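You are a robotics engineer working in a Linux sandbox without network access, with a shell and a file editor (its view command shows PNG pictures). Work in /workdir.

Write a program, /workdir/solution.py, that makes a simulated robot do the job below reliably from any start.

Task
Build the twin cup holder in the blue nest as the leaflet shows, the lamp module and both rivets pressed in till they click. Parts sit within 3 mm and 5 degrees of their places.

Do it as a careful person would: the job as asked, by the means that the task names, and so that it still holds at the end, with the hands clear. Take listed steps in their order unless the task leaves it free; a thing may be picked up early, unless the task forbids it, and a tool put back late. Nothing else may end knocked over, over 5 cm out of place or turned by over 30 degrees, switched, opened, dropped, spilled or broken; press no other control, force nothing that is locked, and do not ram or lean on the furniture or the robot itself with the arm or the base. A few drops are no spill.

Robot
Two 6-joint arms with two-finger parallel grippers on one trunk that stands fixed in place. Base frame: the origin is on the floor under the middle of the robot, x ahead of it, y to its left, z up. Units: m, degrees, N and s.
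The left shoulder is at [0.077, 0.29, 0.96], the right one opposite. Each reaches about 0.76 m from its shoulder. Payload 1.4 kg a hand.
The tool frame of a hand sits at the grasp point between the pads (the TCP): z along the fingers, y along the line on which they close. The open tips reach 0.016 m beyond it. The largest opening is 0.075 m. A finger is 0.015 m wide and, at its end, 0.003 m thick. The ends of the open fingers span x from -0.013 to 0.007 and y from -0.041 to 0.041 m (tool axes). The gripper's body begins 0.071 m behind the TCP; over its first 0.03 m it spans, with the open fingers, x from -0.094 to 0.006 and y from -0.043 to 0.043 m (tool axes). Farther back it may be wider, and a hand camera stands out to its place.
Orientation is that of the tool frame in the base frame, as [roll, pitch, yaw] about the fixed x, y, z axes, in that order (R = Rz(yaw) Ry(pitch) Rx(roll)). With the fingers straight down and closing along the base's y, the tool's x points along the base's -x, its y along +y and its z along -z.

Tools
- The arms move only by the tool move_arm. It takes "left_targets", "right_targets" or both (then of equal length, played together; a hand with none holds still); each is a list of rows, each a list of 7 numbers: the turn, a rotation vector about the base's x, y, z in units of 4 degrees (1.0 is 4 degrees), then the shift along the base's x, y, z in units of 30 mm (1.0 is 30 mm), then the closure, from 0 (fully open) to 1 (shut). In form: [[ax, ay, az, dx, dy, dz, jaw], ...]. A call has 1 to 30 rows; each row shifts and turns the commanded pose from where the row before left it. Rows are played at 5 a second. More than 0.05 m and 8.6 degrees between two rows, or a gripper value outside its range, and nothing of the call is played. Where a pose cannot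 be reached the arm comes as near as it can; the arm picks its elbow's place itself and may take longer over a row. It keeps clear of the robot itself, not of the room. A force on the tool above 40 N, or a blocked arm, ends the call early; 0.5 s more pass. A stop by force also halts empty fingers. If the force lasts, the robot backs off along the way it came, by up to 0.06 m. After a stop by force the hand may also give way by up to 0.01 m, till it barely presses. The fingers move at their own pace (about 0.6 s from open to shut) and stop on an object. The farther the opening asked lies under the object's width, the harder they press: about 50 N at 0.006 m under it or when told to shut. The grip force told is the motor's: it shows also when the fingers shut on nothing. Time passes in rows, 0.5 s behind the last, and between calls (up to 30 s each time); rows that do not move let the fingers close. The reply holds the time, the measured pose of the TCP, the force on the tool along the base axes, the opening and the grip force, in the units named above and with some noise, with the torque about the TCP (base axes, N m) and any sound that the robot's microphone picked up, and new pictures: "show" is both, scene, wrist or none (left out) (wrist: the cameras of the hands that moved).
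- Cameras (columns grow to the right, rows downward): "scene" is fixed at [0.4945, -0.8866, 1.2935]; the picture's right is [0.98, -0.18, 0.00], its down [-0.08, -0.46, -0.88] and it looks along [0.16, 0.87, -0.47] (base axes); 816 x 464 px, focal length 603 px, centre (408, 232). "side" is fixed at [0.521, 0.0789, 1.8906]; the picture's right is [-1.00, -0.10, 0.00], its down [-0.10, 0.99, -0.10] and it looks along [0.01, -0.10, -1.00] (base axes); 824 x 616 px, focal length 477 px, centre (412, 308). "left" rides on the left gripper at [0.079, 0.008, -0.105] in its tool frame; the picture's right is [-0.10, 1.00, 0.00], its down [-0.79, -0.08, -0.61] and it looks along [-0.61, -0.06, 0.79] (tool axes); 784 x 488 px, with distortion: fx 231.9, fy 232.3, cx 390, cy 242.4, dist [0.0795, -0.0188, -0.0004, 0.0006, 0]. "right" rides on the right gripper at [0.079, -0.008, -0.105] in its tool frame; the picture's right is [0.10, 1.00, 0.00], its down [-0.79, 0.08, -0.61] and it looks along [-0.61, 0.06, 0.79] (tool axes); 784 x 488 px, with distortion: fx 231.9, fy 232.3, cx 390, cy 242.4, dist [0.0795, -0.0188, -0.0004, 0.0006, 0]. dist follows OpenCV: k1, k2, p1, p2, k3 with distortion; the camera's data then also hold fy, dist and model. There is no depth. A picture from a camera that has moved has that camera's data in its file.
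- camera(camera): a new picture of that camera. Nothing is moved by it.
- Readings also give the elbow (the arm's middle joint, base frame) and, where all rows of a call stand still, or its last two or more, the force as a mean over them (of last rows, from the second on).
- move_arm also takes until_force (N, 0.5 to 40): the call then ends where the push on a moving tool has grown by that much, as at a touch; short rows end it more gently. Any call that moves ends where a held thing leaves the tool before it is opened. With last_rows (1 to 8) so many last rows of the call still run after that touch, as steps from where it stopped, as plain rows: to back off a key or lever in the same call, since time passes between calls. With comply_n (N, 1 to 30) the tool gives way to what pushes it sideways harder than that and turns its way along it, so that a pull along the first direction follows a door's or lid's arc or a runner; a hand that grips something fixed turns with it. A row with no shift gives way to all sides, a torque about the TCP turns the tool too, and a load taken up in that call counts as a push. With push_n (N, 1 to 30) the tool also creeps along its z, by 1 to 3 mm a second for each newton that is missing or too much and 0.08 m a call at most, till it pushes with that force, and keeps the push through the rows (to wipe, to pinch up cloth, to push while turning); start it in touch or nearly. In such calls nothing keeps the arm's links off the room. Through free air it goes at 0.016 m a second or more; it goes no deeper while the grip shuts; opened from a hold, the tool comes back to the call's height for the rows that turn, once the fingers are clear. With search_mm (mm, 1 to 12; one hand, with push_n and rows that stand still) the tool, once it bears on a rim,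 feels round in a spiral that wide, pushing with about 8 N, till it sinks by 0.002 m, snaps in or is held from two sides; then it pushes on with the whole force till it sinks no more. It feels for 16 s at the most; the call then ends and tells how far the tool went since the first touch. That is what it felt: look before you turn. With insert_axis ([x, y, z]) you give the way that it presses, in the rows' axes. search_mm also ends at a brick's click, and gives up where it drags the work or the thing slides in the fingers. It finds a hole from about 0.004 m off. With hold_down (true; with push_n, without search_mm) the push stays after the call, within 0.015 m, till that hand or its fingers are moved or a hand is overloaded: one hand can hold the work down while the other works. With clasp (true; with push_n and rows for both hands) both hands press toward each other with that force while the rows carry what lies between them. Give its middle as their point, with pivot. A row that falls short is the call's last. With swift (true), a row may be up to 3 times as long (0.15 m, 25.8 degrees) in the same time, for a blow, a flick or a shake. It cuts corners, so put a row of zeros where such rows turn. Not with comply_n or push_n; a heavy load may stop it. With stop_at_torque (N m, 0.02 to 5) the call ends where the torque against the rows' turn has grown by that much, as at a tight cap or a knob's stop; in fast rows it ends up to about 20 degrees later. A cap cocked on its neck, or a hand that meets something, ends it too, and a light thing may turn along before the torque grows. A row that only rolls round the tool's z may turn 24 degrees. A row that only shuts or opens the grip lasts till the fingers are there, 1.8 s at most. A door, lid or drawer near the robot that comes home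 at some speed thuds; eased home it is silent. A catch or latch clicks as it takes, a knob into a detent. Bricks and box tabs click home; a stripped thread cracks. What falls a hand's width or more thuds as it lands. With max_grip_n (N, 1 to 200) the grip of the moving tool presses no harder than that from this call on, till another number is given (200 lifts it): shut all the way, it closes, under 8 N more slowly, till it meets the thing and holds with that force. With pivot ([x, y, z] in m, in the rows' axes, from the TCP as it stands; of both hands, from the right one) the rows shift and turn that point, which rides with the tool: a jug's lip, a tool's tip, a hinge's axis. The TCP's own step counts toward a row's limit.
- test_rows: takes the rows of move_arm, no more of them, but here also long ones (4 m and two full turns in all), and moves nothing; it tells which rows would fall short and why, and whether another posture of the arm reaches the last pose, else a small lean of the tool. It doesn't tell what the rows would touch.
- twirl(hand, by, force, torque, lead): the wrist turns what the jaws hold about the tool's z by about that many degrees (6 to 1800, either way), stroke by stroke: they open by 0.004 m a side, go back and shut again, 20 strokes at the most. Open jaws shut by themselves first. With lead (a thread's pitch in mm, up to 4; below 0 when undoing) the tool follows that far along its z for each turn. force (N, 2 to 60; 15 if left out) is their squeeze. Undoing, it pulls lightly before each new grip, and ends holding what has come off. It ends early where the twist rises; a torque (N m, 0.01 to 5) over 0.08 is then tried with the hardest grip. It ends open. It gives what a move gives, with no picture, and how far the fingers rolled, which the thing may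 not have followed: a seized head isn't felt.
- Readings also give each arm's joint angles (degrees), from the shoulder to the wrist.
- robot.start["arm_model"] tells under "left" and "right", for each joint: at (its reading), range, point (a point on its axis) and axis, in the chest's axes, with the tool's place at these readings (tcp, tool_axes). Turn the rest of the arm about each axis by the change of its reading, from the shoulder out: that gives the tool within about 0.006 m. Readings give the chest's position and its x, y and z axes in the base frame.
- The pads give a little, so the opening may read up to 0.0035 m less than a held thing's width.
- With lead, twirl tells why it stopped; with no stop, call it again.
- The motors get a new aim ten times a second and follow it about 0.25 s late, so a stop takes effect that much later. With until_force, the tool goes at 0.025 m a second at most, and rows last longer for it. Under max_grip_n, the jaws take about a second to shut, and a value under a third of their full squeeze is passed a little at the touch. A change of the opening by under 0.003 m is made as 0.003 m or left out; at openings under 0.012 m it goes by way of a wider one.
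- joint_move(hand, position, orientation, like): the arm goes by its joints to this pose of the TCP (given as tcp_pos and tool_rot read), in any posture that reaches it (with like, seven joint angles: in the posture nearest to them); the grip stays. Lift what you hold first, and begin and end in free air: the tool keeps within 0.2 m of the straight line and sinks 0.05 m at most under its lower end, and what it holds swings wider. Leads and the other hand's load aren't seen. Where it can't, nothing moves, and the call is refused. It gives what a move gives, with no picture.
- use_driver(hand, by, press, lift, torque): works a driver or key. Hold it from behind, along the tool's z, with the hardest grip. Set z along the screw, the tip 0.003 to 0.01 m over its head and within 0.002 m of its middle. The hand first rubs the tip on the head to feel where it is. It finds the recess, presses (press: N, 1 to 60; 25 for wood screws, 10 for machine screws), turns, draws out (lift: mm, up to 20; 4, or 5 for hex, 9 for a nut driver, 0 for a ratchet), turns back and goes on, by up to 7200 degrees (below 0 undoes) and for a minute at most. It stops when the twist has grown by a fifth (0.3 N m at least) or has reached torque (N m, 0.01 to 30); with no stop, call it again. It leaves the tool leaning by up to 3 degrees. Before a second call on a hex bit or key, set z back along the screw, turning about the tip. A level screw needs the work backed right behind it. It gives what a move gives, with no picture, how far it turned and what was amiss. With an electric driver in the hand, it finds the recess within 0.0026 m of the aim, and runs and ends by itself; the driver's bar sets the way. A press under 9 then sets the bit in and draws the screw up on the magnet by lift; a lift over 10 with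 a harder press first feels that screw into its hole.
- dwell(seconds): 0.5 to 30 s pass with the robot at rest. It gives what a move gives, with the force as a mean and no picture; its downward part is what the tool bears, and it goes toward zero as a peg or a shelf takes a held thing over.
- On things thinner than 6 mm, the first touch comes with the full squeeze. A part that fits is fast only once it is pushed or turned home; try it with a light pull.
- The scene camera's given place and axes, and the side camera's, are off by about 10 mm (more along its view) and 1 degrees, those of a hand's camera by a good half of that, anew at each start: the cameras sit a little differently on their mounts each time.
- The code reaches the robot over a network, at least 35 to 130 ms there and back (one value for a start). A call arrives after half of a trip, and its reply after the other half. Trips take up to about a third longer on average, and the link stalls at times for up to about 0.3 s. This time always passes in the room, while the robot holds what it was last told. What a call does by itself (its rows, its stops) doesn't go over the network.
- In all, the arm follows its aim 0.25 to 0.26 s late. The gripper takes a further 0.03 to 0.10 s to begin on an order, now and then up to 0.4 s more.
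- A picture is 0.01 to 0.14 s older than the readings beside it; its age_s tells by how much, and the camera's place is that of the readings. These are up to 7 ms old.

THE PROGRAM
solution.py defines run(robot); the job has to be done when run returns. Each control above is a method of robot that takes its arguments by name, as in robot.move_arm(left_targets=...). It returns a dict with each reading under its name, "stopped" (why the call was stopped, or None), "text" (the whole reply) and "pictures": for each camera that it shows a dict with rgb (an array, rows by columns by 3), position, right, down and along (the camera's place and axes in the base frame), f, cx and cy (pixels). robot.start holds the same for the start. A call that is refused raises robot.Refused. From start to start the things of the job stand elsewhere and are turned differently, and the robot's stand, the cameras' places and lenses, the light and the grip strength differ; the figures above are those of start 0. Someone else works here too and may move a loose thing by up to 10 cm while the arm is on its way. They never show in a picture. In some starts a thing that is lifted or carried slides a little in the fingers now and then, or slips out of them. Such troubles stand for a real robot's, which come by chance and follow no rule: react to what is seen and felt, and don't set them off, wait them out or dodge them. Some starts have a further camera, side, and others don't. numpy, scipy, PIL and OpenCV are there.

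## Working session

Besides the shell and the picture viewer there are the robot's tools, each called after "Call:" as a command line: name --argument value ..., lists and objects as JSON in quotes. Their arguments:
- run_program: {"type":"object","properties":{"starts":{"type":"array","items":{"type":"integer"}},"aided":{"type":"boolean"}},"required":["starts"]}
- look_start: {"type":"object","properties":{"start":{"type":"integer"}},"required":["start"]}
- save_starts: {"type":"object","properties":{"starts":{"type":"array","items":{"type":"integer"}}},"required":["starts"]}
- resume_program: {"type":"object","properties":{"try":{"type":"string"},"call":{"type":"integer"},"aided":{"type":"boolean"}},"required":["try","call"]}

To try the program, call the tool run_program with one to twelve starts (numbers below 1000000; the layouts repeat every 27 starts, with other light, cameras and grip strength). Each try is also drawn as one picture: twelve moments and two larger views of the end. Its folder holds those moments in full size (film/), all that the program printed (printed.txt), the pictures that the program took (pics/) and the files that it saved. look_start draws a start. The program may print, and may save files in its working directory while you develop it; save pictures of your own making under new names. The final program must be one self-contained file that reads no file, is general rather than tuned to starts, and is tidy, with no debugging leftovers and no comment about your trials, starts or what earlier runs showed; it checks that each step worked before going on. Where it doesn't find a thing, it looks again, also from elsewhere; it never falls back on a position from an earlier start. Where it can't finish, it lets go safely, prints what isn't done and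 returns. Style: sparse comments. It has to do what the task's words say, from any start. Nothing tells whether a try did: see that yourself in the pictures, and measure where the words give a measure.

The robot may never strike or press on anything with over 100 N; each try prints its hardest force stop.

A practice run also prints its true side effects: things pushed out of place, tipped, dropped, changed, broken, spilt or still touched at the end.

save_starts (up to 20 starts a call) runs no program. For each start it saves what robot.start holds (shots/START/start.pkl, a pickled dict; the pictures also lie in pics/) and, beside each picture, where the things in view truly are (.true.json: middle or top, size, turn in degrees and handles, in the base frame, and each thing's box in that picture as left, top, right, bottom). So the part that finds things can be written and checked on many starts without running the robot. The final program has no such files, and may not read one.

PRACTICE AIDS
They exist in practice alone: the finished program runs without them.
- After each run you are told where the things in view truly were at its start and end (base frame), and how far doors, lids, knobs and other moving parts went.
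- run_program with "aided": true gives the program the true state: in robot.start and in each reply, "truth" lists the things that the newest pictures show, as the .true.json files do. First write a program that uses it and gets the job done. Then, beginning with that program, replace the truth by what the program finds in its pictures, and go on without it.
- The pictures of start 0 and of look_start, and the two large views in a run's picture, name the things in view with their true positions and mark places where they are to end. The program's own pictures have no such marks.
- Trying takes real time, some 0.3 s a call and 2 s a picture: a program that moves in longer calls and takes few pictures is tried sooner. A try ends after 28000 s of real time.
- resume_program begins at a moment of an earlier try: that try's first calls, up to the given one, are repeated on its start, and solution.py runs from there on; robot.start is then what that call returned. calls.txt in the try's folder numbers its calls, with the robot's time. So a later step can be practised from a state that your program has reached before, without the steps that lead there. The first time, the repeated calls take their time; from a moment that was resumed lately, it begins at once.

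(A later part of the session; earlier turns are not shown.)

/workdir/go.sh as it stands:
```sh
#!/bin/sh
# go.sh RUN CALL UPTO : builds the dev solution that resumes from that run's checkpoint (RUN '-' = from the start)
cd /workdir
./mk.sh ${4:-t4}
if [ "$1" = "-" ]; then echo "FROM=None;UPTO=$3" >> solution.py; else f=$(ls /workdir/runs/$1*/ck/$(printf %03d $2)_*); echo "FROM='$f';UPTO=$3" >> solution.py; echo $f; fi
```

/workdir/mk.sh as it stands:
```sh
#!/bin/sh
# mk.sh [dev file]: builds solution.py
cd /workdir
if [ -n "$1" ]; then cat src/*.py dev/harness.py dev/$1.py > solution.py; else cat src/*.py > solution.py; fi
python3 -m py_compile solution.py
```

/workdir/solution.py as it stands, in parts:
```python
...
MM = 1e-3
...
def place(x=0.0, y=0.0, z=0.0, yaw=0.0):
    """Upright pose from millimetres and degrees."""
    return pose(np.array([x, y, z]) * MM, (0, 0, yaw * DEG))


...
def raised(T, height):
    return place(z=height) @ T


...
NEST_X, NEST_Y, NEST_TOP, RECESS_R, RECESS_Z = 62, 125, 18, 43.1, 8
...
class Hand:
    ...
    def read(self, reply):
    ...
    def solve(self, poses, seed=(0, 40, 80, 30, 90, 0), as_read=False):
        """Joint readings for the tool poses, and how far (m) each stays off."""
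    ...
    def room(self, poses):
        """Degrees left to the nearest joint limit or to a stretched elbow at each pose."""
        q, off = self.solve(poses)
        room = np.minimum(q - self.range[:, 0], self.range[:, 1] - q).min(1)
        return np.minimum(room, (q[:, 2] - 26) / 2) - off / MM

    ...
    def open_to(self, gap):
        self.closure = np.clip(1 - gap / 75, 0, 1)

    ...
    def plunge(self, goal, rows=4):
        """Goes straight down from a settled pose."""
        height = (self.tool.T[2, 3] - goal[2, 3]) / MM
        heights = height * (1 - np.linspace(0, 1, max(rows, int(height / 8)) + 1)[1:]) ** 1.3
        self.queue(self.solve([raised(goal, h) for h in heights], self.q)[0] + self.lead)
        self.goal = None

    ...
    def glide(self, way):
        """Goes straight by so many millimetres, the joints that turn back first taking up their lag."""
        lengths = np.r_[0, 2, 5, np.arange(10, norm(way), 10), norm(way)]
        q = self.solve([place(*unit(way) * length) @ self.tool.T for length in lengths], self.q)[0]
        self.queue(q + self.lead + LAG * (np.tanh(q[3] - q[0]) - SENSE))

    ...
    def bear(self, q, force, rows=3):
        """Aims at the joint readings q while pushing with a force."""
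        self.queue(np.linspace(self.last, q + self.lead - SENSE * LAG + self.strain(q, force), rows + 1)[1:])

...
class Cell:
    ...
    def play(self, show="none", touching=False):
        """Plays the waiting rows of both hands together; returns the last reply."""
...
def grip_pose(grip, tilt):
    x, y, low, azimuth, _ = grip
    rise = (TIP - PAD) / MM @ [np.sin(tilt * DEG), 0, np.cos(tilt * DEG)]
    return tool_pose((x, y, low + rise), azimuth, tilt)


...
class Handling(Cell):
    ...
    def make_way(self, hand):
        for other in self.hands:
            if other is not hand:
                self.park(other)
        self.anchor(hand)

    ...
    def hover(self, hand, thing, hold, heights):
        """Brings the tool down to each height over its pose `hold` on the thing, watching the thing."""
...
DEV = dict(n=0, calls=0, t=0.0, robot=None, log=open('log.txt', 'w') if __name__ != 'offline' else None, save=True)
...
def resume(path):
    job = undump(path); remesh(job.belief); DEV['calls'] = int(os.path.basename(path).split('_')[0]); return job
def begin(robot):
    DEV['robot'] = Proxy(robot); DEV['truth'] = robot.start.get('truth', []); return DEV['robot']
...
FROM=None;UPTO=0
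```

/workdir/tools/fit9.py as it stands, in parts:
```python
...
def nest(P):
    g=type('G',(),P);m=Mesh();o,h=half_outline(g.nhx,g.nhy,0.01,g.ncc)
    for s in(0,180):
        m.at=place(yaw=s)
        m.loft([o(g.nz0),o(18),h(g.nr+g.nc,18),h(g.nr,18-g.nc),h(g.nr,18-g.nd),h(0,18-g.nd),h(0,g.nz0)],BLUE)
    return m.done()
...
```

```bash
cd /workdir && ls runs | tail -20; ls runs/028_start22/ck | tail -3; for s in 22 17 8; do echo == $s; grep -E "haul|contact|down|nest at" runs/028_start$s/log.txt | tail -32 | cut -c1-170; done
```

```text
025_start7
026_start16
026_start23
026_start24
026_start7
027_start23
027_start7
028_start11
028_start12
028_start16
028_start17
028_start20
028_start21
028_start22
028_start24
028_start25
028_start26
028_start4
028_start8
029_start0
224_12plate.pkl
243_13rivet.pkl
263_14rivet.pkl
== 22
[23 51s] nest at [461.61  95.9  740.     0.     0.     0.07]
[271 676s] down [-16.02   0.81   0.61   0.16  -0.09   0.08]
[272 678s] contact [-1.68  2.47 -4.34  0.9   0.79 -0.27] [-5.   2.7  2.7]
[273 679s] haul 0.15084583319742897 6 0 [-0.22 -2.69  1.79] [-4.2 -1.  -1.4]
[274 680s] haul 4.158361879866819 5.621898500016308 0.5374456074307754 [10.95 -1.73  2.47] [-11.2   3.3   1.7]
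[275 682s] haul 11.692570202530723 6.580996574415981 1.2781192901411442 [ 7.49  0.7  -0.21] [-10.3   0.7   3. ]
[276 683s] haul 20.285293706246208 7.116891575696313 1.2149654764161077 [ 6.43  0.94 -0.6 ] [-11.9   2.9   1.7]
[277 685s] haul 30.659828056169232 7.525764755250455 1.0354635716448568 [ 4.65  0.74 -2.58] [-11.7   3.    2. ]
[278 686s] haul 40.14068353992253 7.720820633259692 0.26047689100029414 [ 5.54  0.83 -2.19] [-12.3   2.2   2.3]
[279 688s] haul 47.40677958756646 8.023117975209296 -0.3963568365682235 [ 7.73 -0.35  1.78] [-12.7   2.4   2.7]
[280 689s] haul 57.63985631158364 8.591186449492023 0.13819733439063286 [ 4.83  2.31 -2.69] [-10.2   0.3   0. ]
[281 690s] haul 66.92198338707769 8.80321724260996 -0.6696659891199719 [ 5.78  2.21 -2.  ] [-12.9   1.9   2.2]
[282 692s] haul 76.95767588822761 9.129361993550676 -1.2691485114542211 [ 4.97  0.17 -0.81] [-12.6   1.3   2.6]
[283 693s] haul 85.65798345564477 9.365078893412687 -1.512698858348105 [ 6.33  0.96 -0.71] [-13.7   2.3   1.6]
[284 695s] haul 94.85096648122838 9.761041985322628 -1.7269071608719377 [5.85 1.54 0.27] [-16.7   4.2   4.7]
[285 696s] haul 105.62419047338562 10.097884022252595 -1.6454603335715134 [ 4.26  1.21 -1.31] [-14.2   2.9   2.2]
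[286 698s] haul 116.0001747097914 10.245097143193727 -2.0389325664245783 [ 4.65  0.98 -0.51] [-11.2   0.9   1.1]
[287 699s] haul 127.58827309535204 10.439979034825035 -2.192389572190112 [ 3.45  1.48 -1.01] [-13.    2.9   2.5]
[288 700s] haul 137.99833894651135 10.489407228557758 -2.4966057308770218 [ 4.67  2.9  -0.02] [-13.4   1.2   1.6]
[289 702s] haul 150.22779175664056 10.68019932641864 -2.501981110252338 [ 2.8   0.91 -0.82] [-16.    3.4   3. ]
[290 703s] haul 160.75511199579557 10.652664989203135 -2.749208601501929 [4.56 3.39 1.16] [-14.1   2.1   2.2]
[291 705s] haul 170.29431548790404 10.829386560504533 -2.4018398826022747 [5.51 1.77 0.36] [-15.2   2.7   3. ]
[294 711s] nest at [626.45  93.37 740.     0.     0.     2.64]
== 17
[20 41s] nest at [447.84 -17.81 740.     0.     0.    -0.4 ]
[248 600s] down [-17.12  -1.7   -2.88  -0.18   0.27   0.1 ]
[249 601s] contact [-1.35  2.02 -1.63 -0.27  0.63  0.33] [-2.9  2.3  0.3]
[250 603s] haul 0.5510688475932148 6 0 [-0.54 -0.48 -0.21] [-6.   1.1  0. ]
[251 604s] haul 4.503836704390281 5.5738717382888145 -0.061689602068781824 [11.05 -0.01  2.2 ] [-11.1  -4.6   2. ]
[252 605s] haul 9.067684722844003 6.539539595473166 0.598662371555192 [10.43  0.33  1.62] [-11.9  -4.9   2.3]
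[253 607s] haul 18.69445805100059 7.43187783325872 1.0845310406710107 [ 5.47 -2.85 -2.77] [-11.5  -2.4   2.5]
[254 608s] haul 27.573912887456082 7.716665033879929 0.2522919061371809 [ 6.19 -1.94 -2.31] [-12.1  -3.2   2.8]
[255 610s] haul 36.20556495543412 8.09113045350527 -0.439944197612141 [ 6.43 -1.64  0.97] [-11.   -3.9   2.2]
[256 611s] haul 46.34661650777207 8.495332205347905 -0.14748494839886828 [ 4.97 -3.35 -2.15] [-12.   -3.4   1.8]
[257 612s] haul 55.02459878670714 8.718406019067352 -0.79237493807921 [ 6.35 -0.63 -0.33] [-11.5  -1.9   2.6]
[258 614s] haul 66.39433147162971 9.117048145595144 -0.8919356124099553 [ 3.67 -1.21 -0.87] [-11.4  -5.5   1.7]
[259 615s] haul 75.77014779762605 9.192680223404436 -1.1533079251524359 [5.62 0.28 0.34] [-13.9  -3.4   2.3]
[260 616s] haul 86.37747034618275 9.507582264284874 -1.0510889407460922 [ 4.48 -2.48 -0.02] [-13.4  -3.2   1.3]
[261 618s] haul 98.422787392927 9.67470355845807 -1.0585032123720417 [ 3.04 -2.48 -1.95] [-12.   -4.8   2.4]
[262 619s] haul 107.47245549732028 9.66926551284876 -1.6444000386771296 [ 5.97 -0.47  1.62] [-12.8  -2.9   1.2]
[263 620s] haul 119.92180466930841 10.023305340321567 -1.1569999053983593 [ 2.63 -2.32 -1.7 ] [-13.4  -4.    2. ]
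[264 622s] haul 129.56330413884635 9.969383439682991 -1.6675917164021392 [ 5.37 -0.2   1.61] [-13.1  -4.2   1.5]
[265 623s] haul 142.0722726438315 10.25240350333844 -1.1855482151091778 [ 1.26 -4.18 -2.23] [-15.3  -4.7   2.8]
[268 629s] nest at [586.36 -20.04 740.     0.     0.    -0.32]
== 8
[263 660s] contact [-2.66  1.99 -6.27  0.93  1.27 -0.3 ] [-3.   0.8  3.8]
[264 662s] haul -0.42196755306344363 6 0 [ 0.76 -2.8   3.17] [-4.3 -1.2 -1.8]
[265 663s] haul 0.8639835164771608 5.690636106367613 0.9513838366971283 [14.02 -1.74  3.67] [-18.9   4.2   7.7]
[266 664s] haul 1.785978371914819 6.976321978022741 2.051982428332899 [14.37 -1.62  3.07] [-18.6   2.8   7.6]
[267 666s] haul 2.4766330547576114 8.305682595370222 2.9741501407607562 [14.57 -1.33  2.66] [-18.3   1.2   4.1]
[268 668s] haul 3.3328472116638093 9.662804033429087 3.773155752518853 [14.44 -1.66  2.35] [-22.9   3.1   6.9]
[269 669s] haul 3.82269422304093 11.000058334600343 4.479369077279438 [14.79 -1.47  1.94] [-22.2   2.8   6.5]
[270 670s] haul 4.329217192291431 12.381276693235089 5.06161175991714 [14.77 -1.43  1.44] [-23.7   1.2   6.1]
[271 672s] haul 5.048502760046469 13.760493936925029 5.492691248185833 [14.57 -1.57  1.44] [-26.2   4.2   4.7]
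[272 673s] haul 5.360462739746966 14.0 5.92400600234786 [14.98 -1.6   1.42] [-26.9   4.    4.9]
[275 680s] nest at [463.52  70.41 740.     0.     0.    -2.63]
[280 699s] down [-15.4    0.03   0.64   0.06  -0.19  -0.16]
[281 701s] contact [-3.76  1.08 -4.03  0.59  0.68 -0.46] [-7.4  3.   3.2]
[282 702s] haul -1.4021012130055215 6 0 [ 1.81 -3.1   1.99] [-6.1  0.1  0.2]
[283 704s] haul 6.919208968148177 5.808252145560663 0.5963201445638 [ 7.46 -5.77  1.53] [-11.1   2.6   2.4]
[284 705s] haul 14.989563269420488 6.249694923822219 1.0544592406710018 [ 7.83 -6.68  0.83] [-12.7   2.4   2.3]
[285 707s] haul 24.122635300081093 6.7212524076695415 1.3034531221213341 [ 6.76 -6.71  0.67] [-11.8   2.    3. ]
[286 708s] haul 33.51693791090992 7.065283763990268 1.5053772203431626 [ 6.45 -6.32  0.78] [-14.3   6.    4.4]
[287 710s] haul 42.99119845995775 7.37796745069081 1.7400327984059327 [ 6.32 -5.9  -0.69] [-12.9   2.    2.6]
[288 711s] haul 53.66715742301872 7.68105618480507 1.5343006594274455 [ 5.24 -6.98 -0.55] [-12.4   2.7   2. ]
[289 713s] haul 65.88380072081725 7.839941109237754 1.369562444855832 [ 3.49 -5.41 -1.08] [-13.    3.5   3.7]
[290 714s] haul 77.19387303942246 7.813943913501929 1.045718843835275 [ 4.44 -5.69 -0.54] [-13.    2.7   2.6]
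[291 716s] haul 86.35295259695036 7.896735235269305 0.8835164110452154 [ 6.67 -6.17  0.88] [-14.3   2.3   2.4]
[292 717s] haul 96.64532290839468 8.237645688365957 1.1485038765708944 [ 5.32 -4.55 -1.74] [-13.4   2.1   2.3]
[293 718s] haul 107.34299328868408 8.442561250992638 0.6279064297787795 [ 4.97 -5.03 -1.27] [-17.6   4.1   5.1]
[294 720s] haul 118.11959013690861 8.59884080535791 0.24657699562332658 [ 4.93 -5.35 -0.76] [-12.9   2.4   2.2]
[295 722s] haul 128.14289972613003 8.745649183570967 0.019715311477674913 [ 5.75 -5.78 -0.34] [-15.4   3.6   4.5]
[296 723s] haul 137.2698564299763 8.982852032864397 -0.0837411116266118 [ 6.63 -5.59  0.18] [-14.1   1.8   2.4]
[297 724s] haul 149.42277537696373 9.327617228402845 -0.030796553056677833 [ 3.47 -4.76 -1.88] [-15.    4.2   3.9]
[298 726s] haul 159.72643559359204 9.309266954764356 -0.5938728183914832 [ 5.28 -4.33 -1.28] [-14.3   2.3   2.3]
[299 727s] haul 170.34296903750538 9.51282772876896 -0.9778265404887909 [ 5.05 -5.    0.57] [-14.9   2.9   3.2]
[302 734s] nest at [629.79  64.93 740.     0.     0.    -1.18]
```

```bash
cd /workdir && cat tools/rel.py; cat tools/rel3.py; python3 tools/rel.py '028*' 'light ring' 14rivet end; python3 tools/rel.py '028*' 'mat' 14rivet end
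```

```text
# rel.py glob: true poses of parts relative to the housing at checkpoints
import json,glob,sys,re,numpy as np
np.set_printoptions(precision=1,suppress=True,linewidth=200)
def rel(t,name):
    h=[x for x in t if 'housing' in x['name']]
    if not h: return []
    h=h[0];a=np.radians(h['yaw']+90);R=np.array([[np.cos(a),np.sin(a),0],[-np.sin(a),np.cos(a),0],[0,0,1]])
    out=[np.r_[R@(np.array(x['centre'])-h['centre'])*1000,x['tilt']] for x in t if name in x['name']]
    return sorted([o for o in out if np.hypot(*o[:2])<120],key=lambda o:-o[1])
name=sys.argv[2]
for d in sorted(glob.glob('/workdir/runs/'+sys.argv[1])):
    T=[json.loads(l) for l in open(d+'/truth.txt')]
    ck={f.split('/')[-1][4:-4]:int(f.split('/')[-1][:3]) for f in glob.glob(d+'/ck/*')}
    line=d[-7:]
    for tag in sys.argv[3:]:
        c=ck.get(tag,9999)
        t=[t for k,t in T if k<=c and rel(t,name)][-1]
        line+=' | '+' '.join(str(o) for o in rel(t,name))
    print(re.sub(r' +',' ',line))
import json,glob,sys,re,numpy as np
exec(open('/workdir/tools/rel.py').read().split('name=sys')[0])
for d in sorted(glob.glob('/workdir/runs/'+sys.argv[1])):
    T=dict(json.loads(l) for l in open(d+'/truth.txt'));line=[];px=None
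    haul=[int(l[1:].split()[0]) for l in open(d+'/log.txt') if ' haul ' in l]
    for k in haul:
        if k not in T: continue
        t=T[k];r=rel(t,'light ring');n=[x for x in t if 'nest' in x['name']]
        if len(r)==2 and n:
            x=n[0]['centre'][0]*1000
            if px is not None: line.append('%.0f:%.0f'%(x-px,r[0][1]-r[1][1]-100))
            px=x
    print(d[-7:],' '.join(line))
start11 | [ 0. 57. 26. 0.] [ -0. -56. 26. 0.] | [-1.6 54.2 26. 0. ] [ -1.4 -54.6 26. 0. ]
start12 | [-0. 56. 26. 0.] [ 0.1 -54. 26. 0. ] | [-0.5 53.5 26. 0. ] [ -0.6 -54.3 26. 0. ]
start16 | [-0. 56. 26. 0.] [ 0. -55. 26. 0.] | [-1.3 54.4 26. 0. ] [ -0.7 -54.2 26. 0. ]
start17 | [ 1. 57. 26. 0.] [ -1. -56. 26. 0.] | [-1. 55. 26. 0.] [ -0.9 -54. 26. 0. ]
start20 | [-0. 56. 26. 0.] [ -1. -57. 26. 0.] | [-1. 55. 26. 0.] [ 0. -54. 26. 0.]
start21 | [ 0. 57. 26. 0.] [ 0. -55. 26. 0.] | [-0.1 54.1 26. 0. ] [ 0.8 -55.4 26. 0. ]
start22 | [ 0. 55. 26. 0.] [ 0. -55. 26. 0.] | [-0.2 53.1 26. 0. ] [ 0.2 -54.1 26. 0. ]
start24 | [-1. 57. 26. 0.] [ 0.1 -54. 26. 0. ] | [-0.7 53.1 26. 0. ] [ -0.2 -54.1 26. 0. ]
start25 | [-0.1 55. 26. 0. ] [ 0.1 -55. 26. 0. ] | [-0.1 53. 26. 0. ] [ -0.9 -54. 26. 0. ]
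start26 | [ 0. 56. 26. 0.] [ -0. -56. 26. 0.] | [-1.5 54.4 26. 0. ] [ -0.4 -54.7 26. 0. ]
_start4 | [ 0. 56. 26. 0.] [ 0. -57. 26. 0.] | [-0.7 55.4 26. 0. ] [ -1.4 -54.7 26. 0. ]
_start8 | [-1. 56. 26. 0.] [ -1. -55. 26. 0.] | [-0.9 53. 26. 0. ] [ -1.1 -53. 26. 0. ]
start11 | [ -1. 56. -20. 0.] [ -2. -56. -20. 0.] | [ -2.9 56.1 -20. 0. ] [ -2.2 -55.7 -20. 0. ]
start12 | [ -2. 56. -20. 0.] [ -1. -57. -20. 0.] | [ -1.1 56.6 -20. 0. ] [ -1.7 -55.2 -20. 0. ]
start16 | [ -0. 56. -20. 0.] [ -1. -56. -20. 0.] | [ -2.2 55.5 -20. 0. ] [ -1.8 -55.1 -20. 0. ]
start17 | [ -1. 56. -20. 0.] [ -1. -55. -20. 0.] | [ -2. 56. -20. 0.] [ -2. -55. -20. 0.]
start20 | [ 1. 55. -20. 0.] [ -1. -56. -20. 0.] | [ -2. 56. -20. 0.] [ -2. -55. -20. 0.]
start21 | [ 0. 56. -20. 0.] [ -2. -55. -20. 0.] | [ -1.7 55.6 -20. 0. ] [ -1.4 -55.8 -20. 0. ]
start22 | [ -1. 55. -20. 0.] [ -1. -58. -20. 0.] | [ -2.1 55.2 -20. 0. ] [ -1.9 -56. -20. 0. ]
start24 | [ -0. 55. -20. 0.] [ -0. -58. -20. 0.] | [ -1.9 56. -20. 0. ] [ -1.2 -55.2 -20. 0. ]
start25 | [ -2.1 55.1 -20. 0. ] [ -0.9 -55. -20. 0. ] | [ -2. 56. -20. 0.] [ -2. -55. -20. 0.]
start26 | [ -1. 55. -20. 0.] [ 1. -58. -20. 0.] | [ -2.7 55.3 -20. 0. ] [ -1.3 -55.9 -20. 0. ]
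_start4 | [ 0. 56. -20. 0.] [ 0. -56. -20. 0.] | [ -1.9 56.3 -20. 0. ] [ -2.4 -54.9 -20. 0. ]
_start8 | [ -1. 56. -20. 0.] [ -2. -56. -20. 0.] | [ -2. 56. -20. 0.] [ -3. -55.1 -20. 0. ]
```

```bash
cd /workdir && python3 tools/rel3.py '028*'; tail -1 runs/028_start22/truth.txt | cut -c1-1500; cat src/c_vision.py
```

```text
start11 3:12 7:10 12:10 7:9 0:9 3:9 5:9 9:9 7:10 12:9
start12 4:9 7:8 10:8 8:8 9:8 11:8 9:8 11:8 10:8 10:8 10:7 10:8 12:7 9:8 11:7 10:8 14:9 10:8 11:8 11:8 13:8
start16 1:11 1:11 1:10 1:10 1:10 1:9 1:9 0:9 0:9 1:9 0:9 0:9 0:9 4:9 7:9 6:8 12:8 9:8 11:8 10:9 10:8 11:8 11:8 13:8 9:8 12:9 11:9 10:9 12:8 10:9 12:9
start17 3:12 4:11 10:10 9:9 8:9 10:9 9:10 11:9 10:9 10:9 12:9 9:9 12:9 10:9 12:9
start20 6:12 8:11 9:11 9:10 0:10 4:10 10:9 8:9 9:8 9:9 10:9 11:9 9:9 9:9 10:9 9:9 13:8 9:9 11:9 11:9
start21 6:10 7:9 9:9 9:9 9:8 9:9 10:9 24:10 0:10 6:10 7:10 7:9 9:9 8:10 9:9 10:8 10:8 11:8 11:9 11:9 12:10 12:9 13:10 12:10 20:9
start22 4:10 7:9 8:8 11:8 9:8 7:8 10:8 10:8 10:8 8:8 9:7 11:7 10:7 12:7 10:7 12:7 10:7 10:7
start24 3:11 7:10 8:10 12:10 9:9 11:10 8:9 11:9 9:8 11:8 11:8 11:7 10:8 11:8 13:8 10:8 11:8 8:7
start25 4:9 8:7 6:7 9:7 8:7 11:7 9:7 9:8 9:7 12:7 9:7 11:8 10:8 11:8 11:7 11:8 11:8 12:8 10:8 11:7
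start26 0:12 0:12 0:12 1:12 0:13 1:12 1:11 0:11 1:11 4:10 6:9 9:9 11:9 11:9 9:9 11:9 9:8 9:9 14:9 8:8 11:8 10:9 11:9 11:9 11:9 11:9 12:10 11:10 11:9 13:9 11:8 11:9 11:9 12:9
_start4 5:12 6:11 10:10 8:10 11:9 11:9 9:9 12:9 9:9 12:9 12:10 10:9 12:9 12:10 10:9 8:10
_start8 5:10 6:10 0:10 1:10 0:10 0:10 0:10 1:10 0:10 0:10 0:10 1:10 0:10 1:10 0:10 0:10 0:10 1:10 0:10 7:9 7:8 9:7 9:7 10:7 10:7 12:7 11:7 9:6 10:7 11:7 11:7 9:7 9:7 13:7 10:6 10:6
[295, [{"name": "assembly nest", "centre": [0.631, 0.1, 0.749], "size": [0.25, 0.124, 0.018], "yaw": -87.0, "tilt": 0, "foot_top_z": [0.74, 0.758]}, {"name": "holder housing", "centre": [0.63, 0.1, 0.784], "size": [0.226, 0.112, 0.073], "yaw": -87.0, "tilt": 0, "foot_top_z": [0.748, 0.821]}, {"name": "trim plate", "centre": [0.63, 0.1, 0.82], "size": [0.238, 0.122, 0.008], "yaw": -87.0, "tilt": 0, "foot_top_z": [0.816, 0.824]}, {"name": "well mat", "centre": [0.625, 0.155, 0.764], "size": [0.075, 0.075, 0.024], "yaw": -85.0, "tilt": 0, "foot_top_z": [0.752, 0.776]}, {"name": "light ring", "centre": [0.627, 0.153, 0.81], "size": [0.084, 0.086, 0.009], "yaw": -87.0, "tilt": 0, "foot_top_z": [0.806, 0.815]}, {"name": "centring finger", "centre": [0.664, 0.136, 0.794], "size": [0.02, 0.022, 0.044], "yaw": -117.0, "tilt": 0, "foot_top_z": [0.772, 0.815]}, {"name": "centring finger", "centre": [0.592, 0.132, 0.794], "size": [0.02, 0.022, 0.044], "yaw": 123.0, "tilt": 0, "foot_top_z": [0.772, 0.815]}, {"name": "centring finger", "centre": [0.625, 0.197, 0.794], "size": [0.02, 0.022, 0.044], "yaw": 3.0, "tilt": 0, "foot_top_z": [0.772, 0.815]}, {"name": "well mat", "centre": [0.631, 0.044, 0.764], "size": [0.075, 0.075, 0.024], "yaw": -90.0, "tilt": 0, "foot_top_z": [0.752, 0.776]}, {"name": "light ring", "centre": [0.633, 0.046, 0.81], "size":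 [0.084, 0.086, 0.009], "yaw": -130.0, "tilt": 0, "foot_top_z": [0.806, 0.815]}, {"name": "centring finger", "centre": [0.668, 0.067, 0.794], 


class View:
    """One picture with its lens; `node` is the frame of its camera."""

    def __init__(self, picture, node):
        self.node = node
        self.rgb = picture["rgb"]
        self.image = cv2.GaussianBlur(self.rgb.astype(np.float32), (0, 0), 0.6)
        self.f = np.array([picture["f"], picture.get("fy", picture["f"])], float)
        self.centre = np.array([picture["cx"], picture["cy"]], float) - 0.5
        self.dist = np.array(picture.get("dist", np.zeros(5)), float)
        self.size = np.array(self.rgb.shape[1::-1])

    def project(self, X):
        """Pixels of points in the camera's frame; far off for those outside the view."""
        x, y = np.moveaxis(X[..., :2] / np.maximum(X[..., 2:], 1e-4), -1, 0)
        k1, k2, p1, p2, k3 = self.dist
        r2 = np.minimum(x * x + y * y, 4.5)
        s = 1 + r2 * (k1 + r2 * (k2 + r2 * k3))
        return np.stack([x * s + 2 * p1 * x * y * (r2 < 4.5) + p2 * (r2 + 2 * x * x) * (r2 < 4.5),
                         y * s + 2 * p2 * x * y * (r2 < 4.5) + p1 * (r2 + 2 * y * y) * (r2 < 4.5)],
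                        -1) * self.f + self.centre

    def slope(self, X):
        """Change of the pixel with the point, as (points, 2, 3)."""
        uv = self.project(X)
        return np.stack([(self.project(X + e) - uv) * 1e6 for e in np.eye(3) * 1e-6], -1)

    def rays(self, uv):
        K = np.array([[self.f[0], 0, self.centre[0]], [0, self.f[1], self.centre[1]], [0, 0, 1]])
        flat = cv2.undistortPoints(np.asarray(uv, float).reshape(-1, 1, 2), K, self.dist)[:, 0]
        return np.c_[flat, np.ones(len(flat))]

    def inside(self, uv, margin=3):
        return ((uv > margin) & (uv < self.size - 1 - margin)).all(-1)

    def colours(self, uv):
        uv = uv.astype(np.float32)
        return cv2.remap(self.image, uv[..., 0], uv[..., 1], cv2.INTER_CUBIC, borderMode=cv2.BORDER_REPLICATE)


class Caster:
    """Casts a camera's rays at the modelled bodies."""

    def __init__(self, view, bodies):
        self.camera = view.node.T
        corners, colours, owners = [], [], []
        for k, body in enumerate(bodies):
            mesh, T = body.mesh, body.T
            tri = apply(inv(self.camera) @ T, mesh.V)[mesh.F]
            front = (np.linalg.det(tri) < -1e-15) & (tri[:, :, 2].max(1) > 0.005)
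            light = 1 + mesh.shade * (np.clip(mesh.N[front] @ T[2, :3], -0.2, 1) - 1)
            corners.append(tri[front])
            colours.append(mesh.colour[front] * light[:, None])
            owners.append(np.full(front.sum(), k))
        tri, self.colour, self.owner = np.vstack(corners), np.vstack(colours), np.concatenate(owners)
        self.solve = np.linalg.inv(tri.transpose(0, 2, 1))
        flat = tri[:, :, :2] / np.maximum(tri[:, :, 2:], 1e-4)
        behind = (tri[:, :, 2].min(1) < 0.005)[:, None]
        self.low, self.high = np.where(behind, -9, flat.min(1)), np.where(behind, 9, flat.max(1))

    def __call__(self, rays):
        """Depth, expected colour and body index (-1 for none) along each ray."""
        rays = rays / rays[:, 2:]
        nearness, face = np.zeros(len(rays)), np.full(len(rays), -1)
        cell = np.floor(rays[:, :2] * 6).astype(int) @ [1000, 1]
        for c in np.unique(cell):
            i = np.flatnonzero(cell == c)
            near = np.flatnonzero(((self.low <= rays[i, :2].max(0)) & (self.high >= rays[i, :2].min(0))).all(1))
            if len(near):
                a, b, c = (rays[i] @ self.solve[near, k].T for k in range(3))
                w = (a + b + c) * ((a >= 0) & (b >= 0) & (c >= 0))
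                nearness[i] = w.max(1)
                face[i] = np.where(nearness[i] > 0, near[w.argmax(1)], -1)
        way = rays @ self.camera[:3, :3].T
        reach = (TABLE_Z - self.camera[2, 3]) / np.minimum(way[:, 2], -1e-6)
        colour = np.where((reach * norm(way) < 2.0)[:, None], WOOD, WALL).astype(float)
        face[(nearness * reach < 1) & (reach > 0)] = -1
        colour[face >= 0] = self.colour[face[face >= 0]]
        return 1 / np.maximum(nearness, 1e-3), colour, np.where(face >= 0, self.owner[face], -1)


class Outline:
    """Points on the visible edges of the wanted bodies, with the colours expected on both sides."""

    def __init__(self, view, bodies, wanted, gap=3.0):
        self.view, self.bodies = view, wanted
        to_camera = inv(view.node.T)
        found = []
        for k, body in enumerate(wanted):
            mesh, T = body.mesh, to_camera @ body.T
            V, N = apply(T, mesh.V), mesh.N @ T[:3, :3].T
            a, b, f, g = mesh.edges.T
            one, two = (N[f] * V[a]).sum(1) < 0, (N[g] * V[a]).sum(1) < 0
            use = np.flatnonzero((one != two) | (one & mesh.sharp))
            a, b = a[use], b[use]
            span = norm(np.cross(unit(V[a]), unit(V[b]))) + 2.0 * ((V[a] * V[b]).sum(1) < 0)
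            count = np.floor(span * view.f[0] * 1.2 / gap + 0.6).astype(int)
            edge = np.repeat(np.arange(len(a)), count)
            t = ((np.arange(len(edge)) - np.repeat(np.cumsum(count) - count, count) + 0.5) / count[edge])[:, None]
            a, b = a[edge], b[edge]
            found.append(np.c_[V[a] * (1 - t) + V[b] * t, unit(V[b] - V[a]), mesh.V[a] * (1 - t) + mesh.V[b] * t,
                               np.full(len(a), k), a, b, t])
        found = np.vstack(found)
        found = found[(found[:, 2] > 0.015) & view.inside(view.project(found[:, :3]))]
        cast = Caster(view, bodies)
        found = found[cast(found[:, :3])[0] > found[:, 2] - 0.4 * MM]
        X = found[:, :3]
        slope = view.slope(X)
        along = unit(np.einsum("nij,nj->ni", slope, found[:, 3:6]))
        normal = np.c_[-along[:, 1], along[:, 0]]
        step = np.c_[np.linalg.solve(slope[:, :, :2], normal[:, :, None])[:, :, 0], np.zeros(len(X))]
        far_a, near_a, near_b, far_b = np.split(cast(np.vstack([X + s * step for s in (-2.2, -0.6, 0.6, 2.2)]))[1], 4)
        contrast = norm(near_b - near_a)
        crowded = (norm(far_a - near_a) + norm(far_b - near_b)) / np.maximum(contrast, 1)
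        keep = contrast > 0.2 * np.maximum(norm(near_a), norm(near_b))
        self.point, self.body, self.source = found[keep, 6:9], found[keep, 9].astype(int), found[keep, 10:]
        self.normal, self.before, self.after = normal[keep], near_a[keep], near_b[keep]
        self.trust = 1 / (1 + 2 * crowded[keep] ** 2)

    def world(self):
        T = np.array([body.T for body in self.bodies])[self.body]
        return np.einsum("nij,nj->ni", T[:, :3, :3], self.point) + T[:, :3, 3]

    def pixels(self):
        return self.view.project(apply(inv(self.view.node.T), self.world()))

    def response(self, offsets):
        """How well each offset along the normals looks like the expected edge (0 to 1), and the gradient there."""
        line = self.pixels()[:, None] + self.normal[:, None] * offsets[None, :, None]
        side = (self.normal[:, ::-1] * [0.7, -0.7])[:, None]
        profile = (self.view.colours(line + side) + self.view.colours(line - side)) / 2
        n = max(1, int(round(1.5 / (offsets[1] - offsets[0]))))
        padded = np.pad(profile, ((0, 0), (n, n), (0, 0)), mode="edge")
        before, after = padded[:, :-2 * n], padded[:, 2 * n:]
        expected = unit(self.after - self.before)[:, None]
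        rise = ((after - before) * expected).sum(-1)
        level = np.maximum(norm(after), norm(before)) + 12
        wanted = norm(self.after - self.before) / (np.maximum(norm(self.after), norm(self.before)) + 12)
        strength = np.clip(rise / level / (0.5 * wanted[:, None]), 0, 1)
        hue = sum(norm(seen / (norm(seen)[..., None] + 25) - (due / (norm(due)[:, None] + 25))[:, None]
                       * (norm(seen) / (norm(seen) + 25) * (norm(due)[:, None] + 25) / norm(due)[:, None])[..., None])
                  ** 2 for seen, due in ((before, self.before), (after, self.after)))
        gradient = np.gradient((profile * expected).sum(-1), axis=1)
        self.lit = np.clip((level.max(1) - 37) / 50, 0.1, 1)
        return strength * (rise / (norm(after - before) + 1)).clip(0) ** 2 / (1 + hue / 0.04), gradient

    def match(self, reach):
        """Looks along the normals for the edges; sets where each was seen and its weight."""
        if not len(self.point):
            self.seen, self.quality, self.lit = np.zeros((0, 2)), np.zeros(0), np.zeros(0)
            return
        offsets = np.arange(-reach - 2, reach + 2.01, 0.5)
        score, g = self.response(offsets)
        peak = np.zeros(g.shape, bool)
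        peak[:, 1:-1] = (g[:, 1:-1] > g[:, :-2]) & (g[:, 1:-1] >= g[:, 2:])
        score = score * (peak & (np.abs(offsets) <= reach))
        rows = np.arange(len(g))
        best = (score * np.exp(-(offsets / reach) ** 2)).argmax(1).clip(1, len(offsets) - 2)
        a, b, c = g[rows, best - 1], g[rows, best], g[rows, best + 1]
        offset = offsets[best] + 0.25 * ((a - c) / np.minimum(a - 2 * b + c, -1e-6)).clip(-1, 1)
        self.seen = self.pixels() + self.normal * offset[:, None]
        self.quality = np.where(score[rows, best] > 0.15, score[rows, best], 0)

    def residual(self):
        return ((self.seen - self.pixels()) * self.normal).sum(1)

    def normal_equations(self, scale):
        """Information matrix and gradient for the twists of the bodies, each in its own frame."""
        camera, r = self.view.node.T, self.residual()
        push = np.einsum("ni,nij->nj", self.normal, self.view.slope(apply(inv(camera), self.world()))) @ camera[:3, :3].T
        weight = self.quality * self.trust / (1 + (r / scale) ** 2) ** 2 / (1 + 0.3 * scale ** 2)
        H, g = np.zeros((6 * len(self.bodies),) * 2), np.zeros(6 * len(self.bodies))
        for k, body in enumerate(self.bodies):
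            mine, slot = self.body == k, slice(6 * k, 6 * k + 6)
            along = push[mine] @ body.T[:3, :3]
            J = np.c_[along, np.cross(self.point[mine], along)]
            H[slot, slot], g[slot] = J.T @ (J * weight[mine, None]), J.T @ (weight * r)[mine]
        return H, g

    def agreement(self, *bodies):
        """Count of the bodies' expected edge points, and the share of them that was seen in place."""
        mine = np.isin(self.body, [k for k, body in enumerate(self.bodies) if body in bodies])
        hit, weight = (self.quality > 0.2) & (np.abs(self.residual()) < 1.0), self.trust * self.lit
        return weight[mine].sum(), weight[mine & hit].sum() / (weight[mine].sum() + 2)


class Belief:
    """Joint Gaussian estimate of all uncertain frames: joint offsets, camera mounts, trays and parts."""

    def __init__(self):
        self.slots, self.cov, self.bodies = {}, np.zeros((0, 0)), []

    def node(self, name, parent=None, local=None, cov=None, mesh=None):
        node = Node(name, parent, local, mesh)
        if mesh is not None:
            self.bodies.append(node)
        if cov is not None:
            self.slots[node] = slice(len(self.cov), len(self.cov) + 6)
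            self.cov = np.pad(self.cov, (0, 6))
            self.loosen(node, cov)
        return node

    def loosen(self, node, cov):
        self.cov[self.slots[node], self.slots[node]] += cov

    def reset(self, node, cov):
        self.cov[self.slots[node]] = self.cov[:, self.slots[node]] = 0
        self.loosen(node, cov)

    def state(self):
        return [node.local for node in self.slots], self.cov.copy()

    def restore(self, state):
        for node, local in zip(self.slots, state[0]):
            node.local = local
        self.cov = state[1].copy()

    def lever(self, body, camera):
        """How the body's pose, as the camera sees it, changes with the state."""
        A, to_body = np.zeros((6, len(self.cov))), inv(body.T)
        for sign, frame in ((1, body), (-1, camera)):
            for node in frame.lineage():
                if node in self.slots:
                    A[:, self.slots[node]] += sign * adjoint(to_body @ node.T)
        return A

    def fuse(self, view, wanted, reaches=(8, 5, 3, 2, 1.5), prior=None):
        """Corrects the estimate till the wanted bodies' outlines lie on the picture's edges."""
        means, drawn = (prior or self.state())[0], None
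        for reach in reaches:
            if drawn is None or (len(drawn) and np.percentile(norm(outline.pixels() - drawn), 95) > 1.5):
                outline = Outline(view, self.bodies, wanted)
                drawn = outline.pixels()
            outline.match(reach)
            A = np.vstack([self.lever(body, view.node) for body in wanted])
            gain, shift = self.cov @ A.T, np.concatenate([twist(inv(m) @ n.local) for n, m in zip(self.slots, means)])
            for _ in range(3):
                H, g = outline.normal_equations(0.3 * reach)
                mix = np.linalg.inv(np.eye(len(H)) + H @ A @ gain)
                shift = gain @ mix @ (g + H @ A @ shift)
                for (node, slot), mean in zip(self.slots.items(), means):
                    node.local = mean @ pose(shift[slot][:3], shift[slot][3:])
        self.cov = self.cov - gain @ mix @ H @ gain.T
        self.cov = (self.cov + self.cov.T) / 2
        return outline

    def sweep(self, view, wanted, node, trials, blur=2, count=1):
        """The node's most promising distinct poses among trial moves in its own frame."""
        local, middle = node.local, trials[len(trials) // 2]
        node.local = local @ middle
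        outline = Outline(view, self.bodies, wanted, gap=4.0)
        use = slice(None, None, len(outline.point) // 250 + 1)
        X, normal, trust = outline.world()[use].astype(np.float32), outline.normal[use], outline.trust[use]
        expected = unit(outline.after - outline.before)[use].astype(np.float32)
        moves = node.T @ inv(middle) @ trials @ inv(node.T)
        moves = inv(view.node.T) @ (np.linalg.inv(moves) if node in view.node.lineage() else moves)
        node.local = local
        if len(X) < 8:
            return []
        soft, scores, marks = cv2.GaussianBlur(view.image, (0, 0), blur), [], []
        for some in np.array_split(moves.astype(np.float32), len(moves) // 1000 + 1):
            uv = view.project(X @ some[:, :3, :3].transpose(0, 2, 1) + some[:, None, :3, 3])
            before, after = (cv2.remap(soft, (uv + s * normal).astype(np.float32), None, cv2.INTER_LINEAR)
                             for s in (-blur, blur))
            rise = ((after - before) * expected).sum(-1)
            fit = np.tanh(4 * rise / (np.maximum(norm(after), norm(before)) + 20)) * np.abs(rise) / (norm(after - before) + 1)
            scores.append((fit * view.inside(uv)) @ trust)
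            marks.append(uv[:, ::len(X) // 8])
        scores, marks, found = np.concatenate(scores), np.concatenate(marks), []
        for _ in range(count):
            found.append(local @ trials[scores.argmax()])
            scores[norm(marks - marks[scores.argmax()]).mean(1) < 4 * blur] = -np.inf
        return found

    def best_fit(self, view, wanted, node, slack, sweeps, enough, reaches=(8, 6, 4, 3, 2, 1.5), margin=0.05):
        """Fits from the estimate as it stands and, till enough edges agree, from swept poses of the node."""
        prior = self.state()
        outline = self.fuse(view, wanted, reaches, prior)
        best = outline.agreement(*wanted)[1], outline, self.state()
        for trials, blur, count in sweeps:
            self.restore(prior)
            for local in self.sweep(view, wanted, node, trials, blur, count) if best[0] < enough else []:
                if best[0] < enough:
                    self.restore(prior)
                    self.loosen(node, slack)
                    node.local = local
                    outline = self.fuse(view, wanted, (4 * blur, 6, 4, 3, 2, 1.5), prior)
                    if outline.agreement(*wanted)[1] - margin > best[0]:
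                        best = outline.agreement(*wanted)[1] - margin, outline, self.state()
        self.restore(best[2])
        return best[1]

    def likeliest(self, view, body, guesses, cov, reaches=(8, 6, 4, 3, 2, 1.5)):
        """Fits a body from each guess at its pose, the earlier ones favoured; returns the best one's outline."""
        prior, best = self.state(), None
        for guess in guesses:
            self.restore(prior)
            self.reset(body, cov)
            body.local = guess
            outline = self.fuse(view, [body], reaches)
            if best is None or outline.agreement(body)[1] > best[0] + 0.05:
                best = outline.agreement(body)[1], outline, self.state()
        self.restore(best[2])
        return best[1]


def grid(**axes):
    """Trial poses over the named axes (x, y, z in mm; roll, pitch, yaw in degrees), each as (limit, step)."""
    values = [np.arange(-axes[k][0], axes[k][0] + 1e-6, axes[k][1]) if k in axes else [0.0]
              for k in ("x", "y", "z", "roll", "pitch", "yaw")]
    values = np.stack(np.meshgrid(*values), -1).reshape(-1, 6)
    trials = np.tile(np.eye(4), (len(values), 1, 1))
    trials[:, :3, :3], trials[:, :3, 3] = Rotation.from_rotvec(values[:, 3:] * DEG).as_matrix(), values[:, :3] * MM
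    return trials
```

```bash
cd /workdir && cat > dev/t7.py <<'EOF'
def relp(name):
    t=DEV.get('truth') or []
    h=[x for x in t if 'housing' in x['name']]
    if not h: return []
    h=h[0];a=np.radians(h['yaw']+90);R=np.array([[np.cos(a),np.sin(a),0],[-np.sin(a),np.cos(a),0],[0,0,1]])
    out=[np.r_[(R@(np.array(x['centre'])-h['centre'])*1000)[:2],x['yaw']-h['yaw']] for x in t if name in x['name']]
    return np.array(sorted([o for o in out if np.hypot(*o[:2])<120],key=lambda o:-o[1])).round(1).tolist()
def nestp():
    return [(x['centre'][:2],x['yaw']) for x in DEV.get('truth') or [] if 'nest' in x['name']]
def run(robot):
    r=begin(robot)
    c = resume(FROM)
    for hand in c.hands: hand.read(robot.start)
    self=c
    hold = grip_pose((-NEST_X - 7, 0, 8, 0, 0), 50)
    hand = max(self.hands, key=lambda hand: hand.room([self.nest.T @ hold, self.home @ hold]).min())
    self.make_way(hand)
    hand.open_to(75)
    self.hover(hand, self.nest, place(-15) @ hold, (115, 50, 8))
    hand.plunge(self.nest.T @ place(-15) @ hold)
    self.play(touching=True)
    hand.glide((self.nest.T @ place(-3) @ hold - hand.tool.T)[:3, 3] / MM)
    self.play(touching=True)
    start=self.nest.T
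    print('begin',relp('light ring'),relp('well mat'),nestp())
    aim,push,lift=-3,0,0
    for k in range(CALLS):
        a0=aim;aim+=STEP
        push=min(push+2,7)
        target=start@place(aim)@hold
        hand.bear(hand.solve([target],hand.q)[0][0],np.array([push,0,lift]),ROWS)
        self.play(touching=True)
        short=(target-hand.tool.T)[:3,3]/MM
        lift=np.clip(lift+0.15*short[2],-4,6)
        print(k,aim,short,hand.force,relp('light ring'),relp('well mat'),nestp())
EOF
./go.sh 028_start22 263 16 t7; echo "CALLS=14;STEP=5;ROWS=25" >> solution.py; cat runs/028_start22/calls.txt | sed -n 262,266p | cut -c1-120; head -c 600 runs/028_start22/calls.txt
```

```text
/workdir/runs/028_start22/ck/263_14rivet.pkl
262 654.0 s move_arm
263 656.3 s move_arm
264 658.5 s move_arm
265 660.2 s move_arm
266 663.8 s move_arm
1 2.4 s move_arm
2 3.2 s move_arm
3 5.4 s move_arm
4 8.6 s move_arm
5 9.4 s move_arm
6 11.2 s move_arm
7 16.1 s move_arm
8 16.9 s joint_move
9 21.4 s move_arm
10 26.8 s move_arm
11 29.2 s move_arm
12 31.7 s move_arm
13 33.5 s move_arm
14 34.7 s move_arm
15 36.4 s move_arm
16 38.0 s move_arm
17 39.6 s move_arm
18 41.3 s move_arm
19 42.9 s move_arm
20 45.0 s move_arm
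21 47.2 s move_arm
22 48.1 s joint_move
23 50.9 s move_arm
24 52.9 s joint_move
25 57.2 s move_arm
26 59.8 s move_arm
27 62.5 s move_arm
28 65.1 s move_arm
29 67.7 s move_arm
30 69.3 s move_arm
31 70.6 s move_arm
32 72.0 s move_arm
```

Call:
resume_program --try "028_start22" --call 263 --aided true

```text
start 22: the program ran to its end; ended at 748 s after 21 calls; force stops 11, the hardest at 40 N; side effects: none; picture: runs/030_start22/film.png
truly, at the start (base frame, m): assembly nest middle [0.641, 0.09, 0.749], turned -87.0 degrees; holder housing middle [0.685, 0.375, 0.798], turned -93.0 degrees; trim plate middle [0.677, -0.225, 0.773], turned -96.0 degrees; well mat middle [0.556, 0.469, 0.774], turned -93.0 degrees; light ring middle [0.55, 0.358, 0.773], turned -93.0 degrees; centring finger middle [0.464, 0.476, 0.774], turned -93.0 degrees; centring finger middle [0.461, 0.421, 0.774], turned -93.0 degrees; centring finger middle [0.458, 0.366, 0.774], turned -93.0 degrees; well mat middle [0.554, -0.124, 0.774], turned -96.0 degrees; light ring middle [0.542, -0.234, 0.773], turned -96.0 degrees; centring finger middle [0.462, -0.111, 0.774], turned -96.0 degrees; centring finger middle [0.456, -0.166, 0.774], turned -96.0 degrees; centring finger middle [0.45, -0.22, 0.774], turned -96.0 degrees; push rivet middle [0.546, 0.272, 0.758], turned -93.0 degrees; push rivet middle [0.532, -0.32, 0.758], turned -96.0 degrees; lamp module middle [0.449, -0.285, 0.761], turned -96.0 degrees
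truly, at the end (base frame, m): assembly nest middle [0.494, 0.096, 0.749], turned -91.0 degrees; holder housing middle [0.493, 0.096, 0.784], turned -91.0 degrees; trim plate middle [0.493, 0.096, 0.82], turned -91.0 degrees; well mat middle [0.493, 0.151, 0.764], turned -90.0 degrees; light ring middle [0.494, 0.149, 0.81], turned -91.0 degrees; centring finger middle [0.53, 0.13, 0.794], turned -121.0 degrees; centring finger middle [0.457, 0.13, 0.794], turned 119.0 degrees; centring finger middle [0.494, 0.194, 0.794], turned -1.0 degrees; well mat middle [0.491, 0.039, 0.764], turned -93.0 degrees; light ring middle [0.492, 0.042, 0.81], turned -136.0 degrees; centring finger middle [0.529, 0.061, 0.794], turned -61.0 degrees; centring finger middle [0.456, 0.062, 0.794], turned 59.0 degrees; centring finger middle [0.492, -0.002, 0.794], turned 179.0 degrees; push rivet middle [0.531, 0.095, 0.821], turned -121.0 degrees; push rivet middle [0.455, 0.096, 0.821], turned -46.0 degrees; lamp module middle [0.493, 0.096, 0.805], turned -91.0 degrees
begin [[0.0, 55.0, 1.0], [0.0, -55.0, -45.0]] [[-1.0, 55.0, 1.0], [-1.0, -58.0, -1.0]] [([0.462, 0.098], -90.0)]
0 2 [ 0.82 -0.75 -3.28] [-4.6  1.   4.2] [[0.0, 55.0, 1.0], [0.0, -55.0, -45.0]] [[-1.0, 55.0, 1.0], [-1.0, -58.0, -1.0]] [([0.462, 0.098], -90.0)]
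1 7 [ 5.12 -1.37 -3.28] [-11.4   2.9   7.2] [[0.0, 55.0, 1.0], [0.0, -55.0, -45.0]] [[-1.0, 55.0, 1.0], [-1.0, -58.0, -1.0]] [([0.462, 0.098], -90.0)]
2 12 [ 8.72 -1.79 -3.59] [-20.    3.5  12.5] [[0.0, 55.0, 1.0], [0.0, -55.0, -45.0]] [[-1.0, 55.0, 1.0], [0.0, -58.0, -1.0]] [([0.462, 0.098], -90.0)]
3 17 [13.22 -1.62 -3.82] [-0.6 -0.6 -0.1] [[0.0, 55.0, 1.0], [0.0, -54.0, -45.0]] [[-1.0, 56.0, 1.0], [-1.0, -57.0, -2.0]] [([0.465, 0.098], -90.0)]
4 22 [ 9.34 -1.77 -4.91] [-0.6  0.1 -0.1] [[0.0, 54.0, 1.0], [0.0, -54.0, -45.0]] [[-1.0, 55.0, 1.0], [-1.0, -57.0, -2.0]] [([0.473, 0.097], -90.0)]
5 27 [12.84 -2.29 -4.03] [-1.  -1.4  1.5] [[0.0, 54.0, 1.0], [0.0, -54.0, -45.0]] [[-1.0, 56.0, 1.0], [0.0, -57.0, -2.0]] [([0.476, 0.097], -90.0)]
6 32 [16.34 -3.   -3.34] [-0.9 -0.9  0.7] [[0.0, 53.0, 1.0], [1.0, -54.0, -45.0]] [[-1.0, 56.0, 1.0], [0.0, -57.0, -2.0]] [([0.478, 0.096], -90.0)]
7 37 [20.73 -3.83 -2.37] [ 1.4 -2.2  0.5] [[-1.0, 53.0, 1.0], [0.0, -54.0, -45.0]] [[-1.0, 55.0, 1.0], [0.0, -57.0, -2.0]] [([0.48, 0.096], -90.0)]
8 42 [25.03 -4.35 -2.48] [ 0.3 -0.8  0.9] [[0.0, 53.0, 1.0], [1.0, -54.0, -45.0]] [[-1.0, 55.0, 1.0], [0.0, -57.0, -2.0]] [([0.48, 0.096], -90.0)]
9 47 [25.91 -7.23  0.34] [-0.5  0.   0.3] [[-1.0, 53.0, 0.0], [0.0, -54.0, -45.0]] [[-2.0, 55.0, 1.0], [-1.0, -57.0, -2.0]] [([0.485, 0.096], -90.0)]
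10 52 [24.71 -7.9   0.74] [0.1 0.  0.7] [[-1.0, 53.0, 0.0], [-1.0, -54.0, -45.0]] [[-2.0, 55.0, 1.0], [-2.0, -57.0, -2.0]] [([0.491, 0.096], -90.0)]
11 57 [29.41 -9.02  1.72] [-2.1 -0.2  0.3] [[0.0, 53.0, 0.0], [0.0, -54.0, -45.0]] [[-1.0, 55.0, 1.0], [-1.0, -57.0, -2.0]] [([0.492, 0.096], -90.0)]
12 62 [32.42 -9.62  1.51] [ 0.2 -0.9  0.5] [[0.0, 53.0, 0.0], [0.0, -55.0, -46.0]] [[-1.0, 55.0, 1.0], [-1.0, -57.0, -3.0]] [([0.493, 0.096], -90.0)]
13 67 [ 36.62 -11.65   2.2 ] [-0.5 -0.7  0.8] [[0.1, 53.0, 0.0], [-0.1, -54.0, -45.0]] [[-1.0, 55.0, 1.0], [-1.0, -57.0, -2.0]] [([0.494, 0.096], -91.0)]
```

```bash
cd /workdir && python3 - <<'EOF'
s=open('dev/t7.py').read()
s=s.replace("    aim,push,lift=-3,0,0\n","    aim,push,lift=-3,0,0\n    hold=raised(hold,(hand.tool.T-start@hold)[2,3]/MM)\n")
s=s.replace("push=min(push+2,7)","push=min(push+2,6);lift=push*LIFT")
s=s.replace("        lift=np.clip(lift+0.15*short[2],-4,6)\n","")
s=s.replace("self.play(touching=True)\n        short","st=self.play(touching=True)['stopped']\n        short")
s+="        if st: break\n"
open('dev/t7.py','w').write(s)
EOF
./go.sh 028_start22 263 16 t7; echo "CALLS=12;STEP=5;ROWS=25;LIFT=0.6" >> solution.py
```

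```text
/workdir/runs/028_start22/ck/263_14rivet.pkl
```

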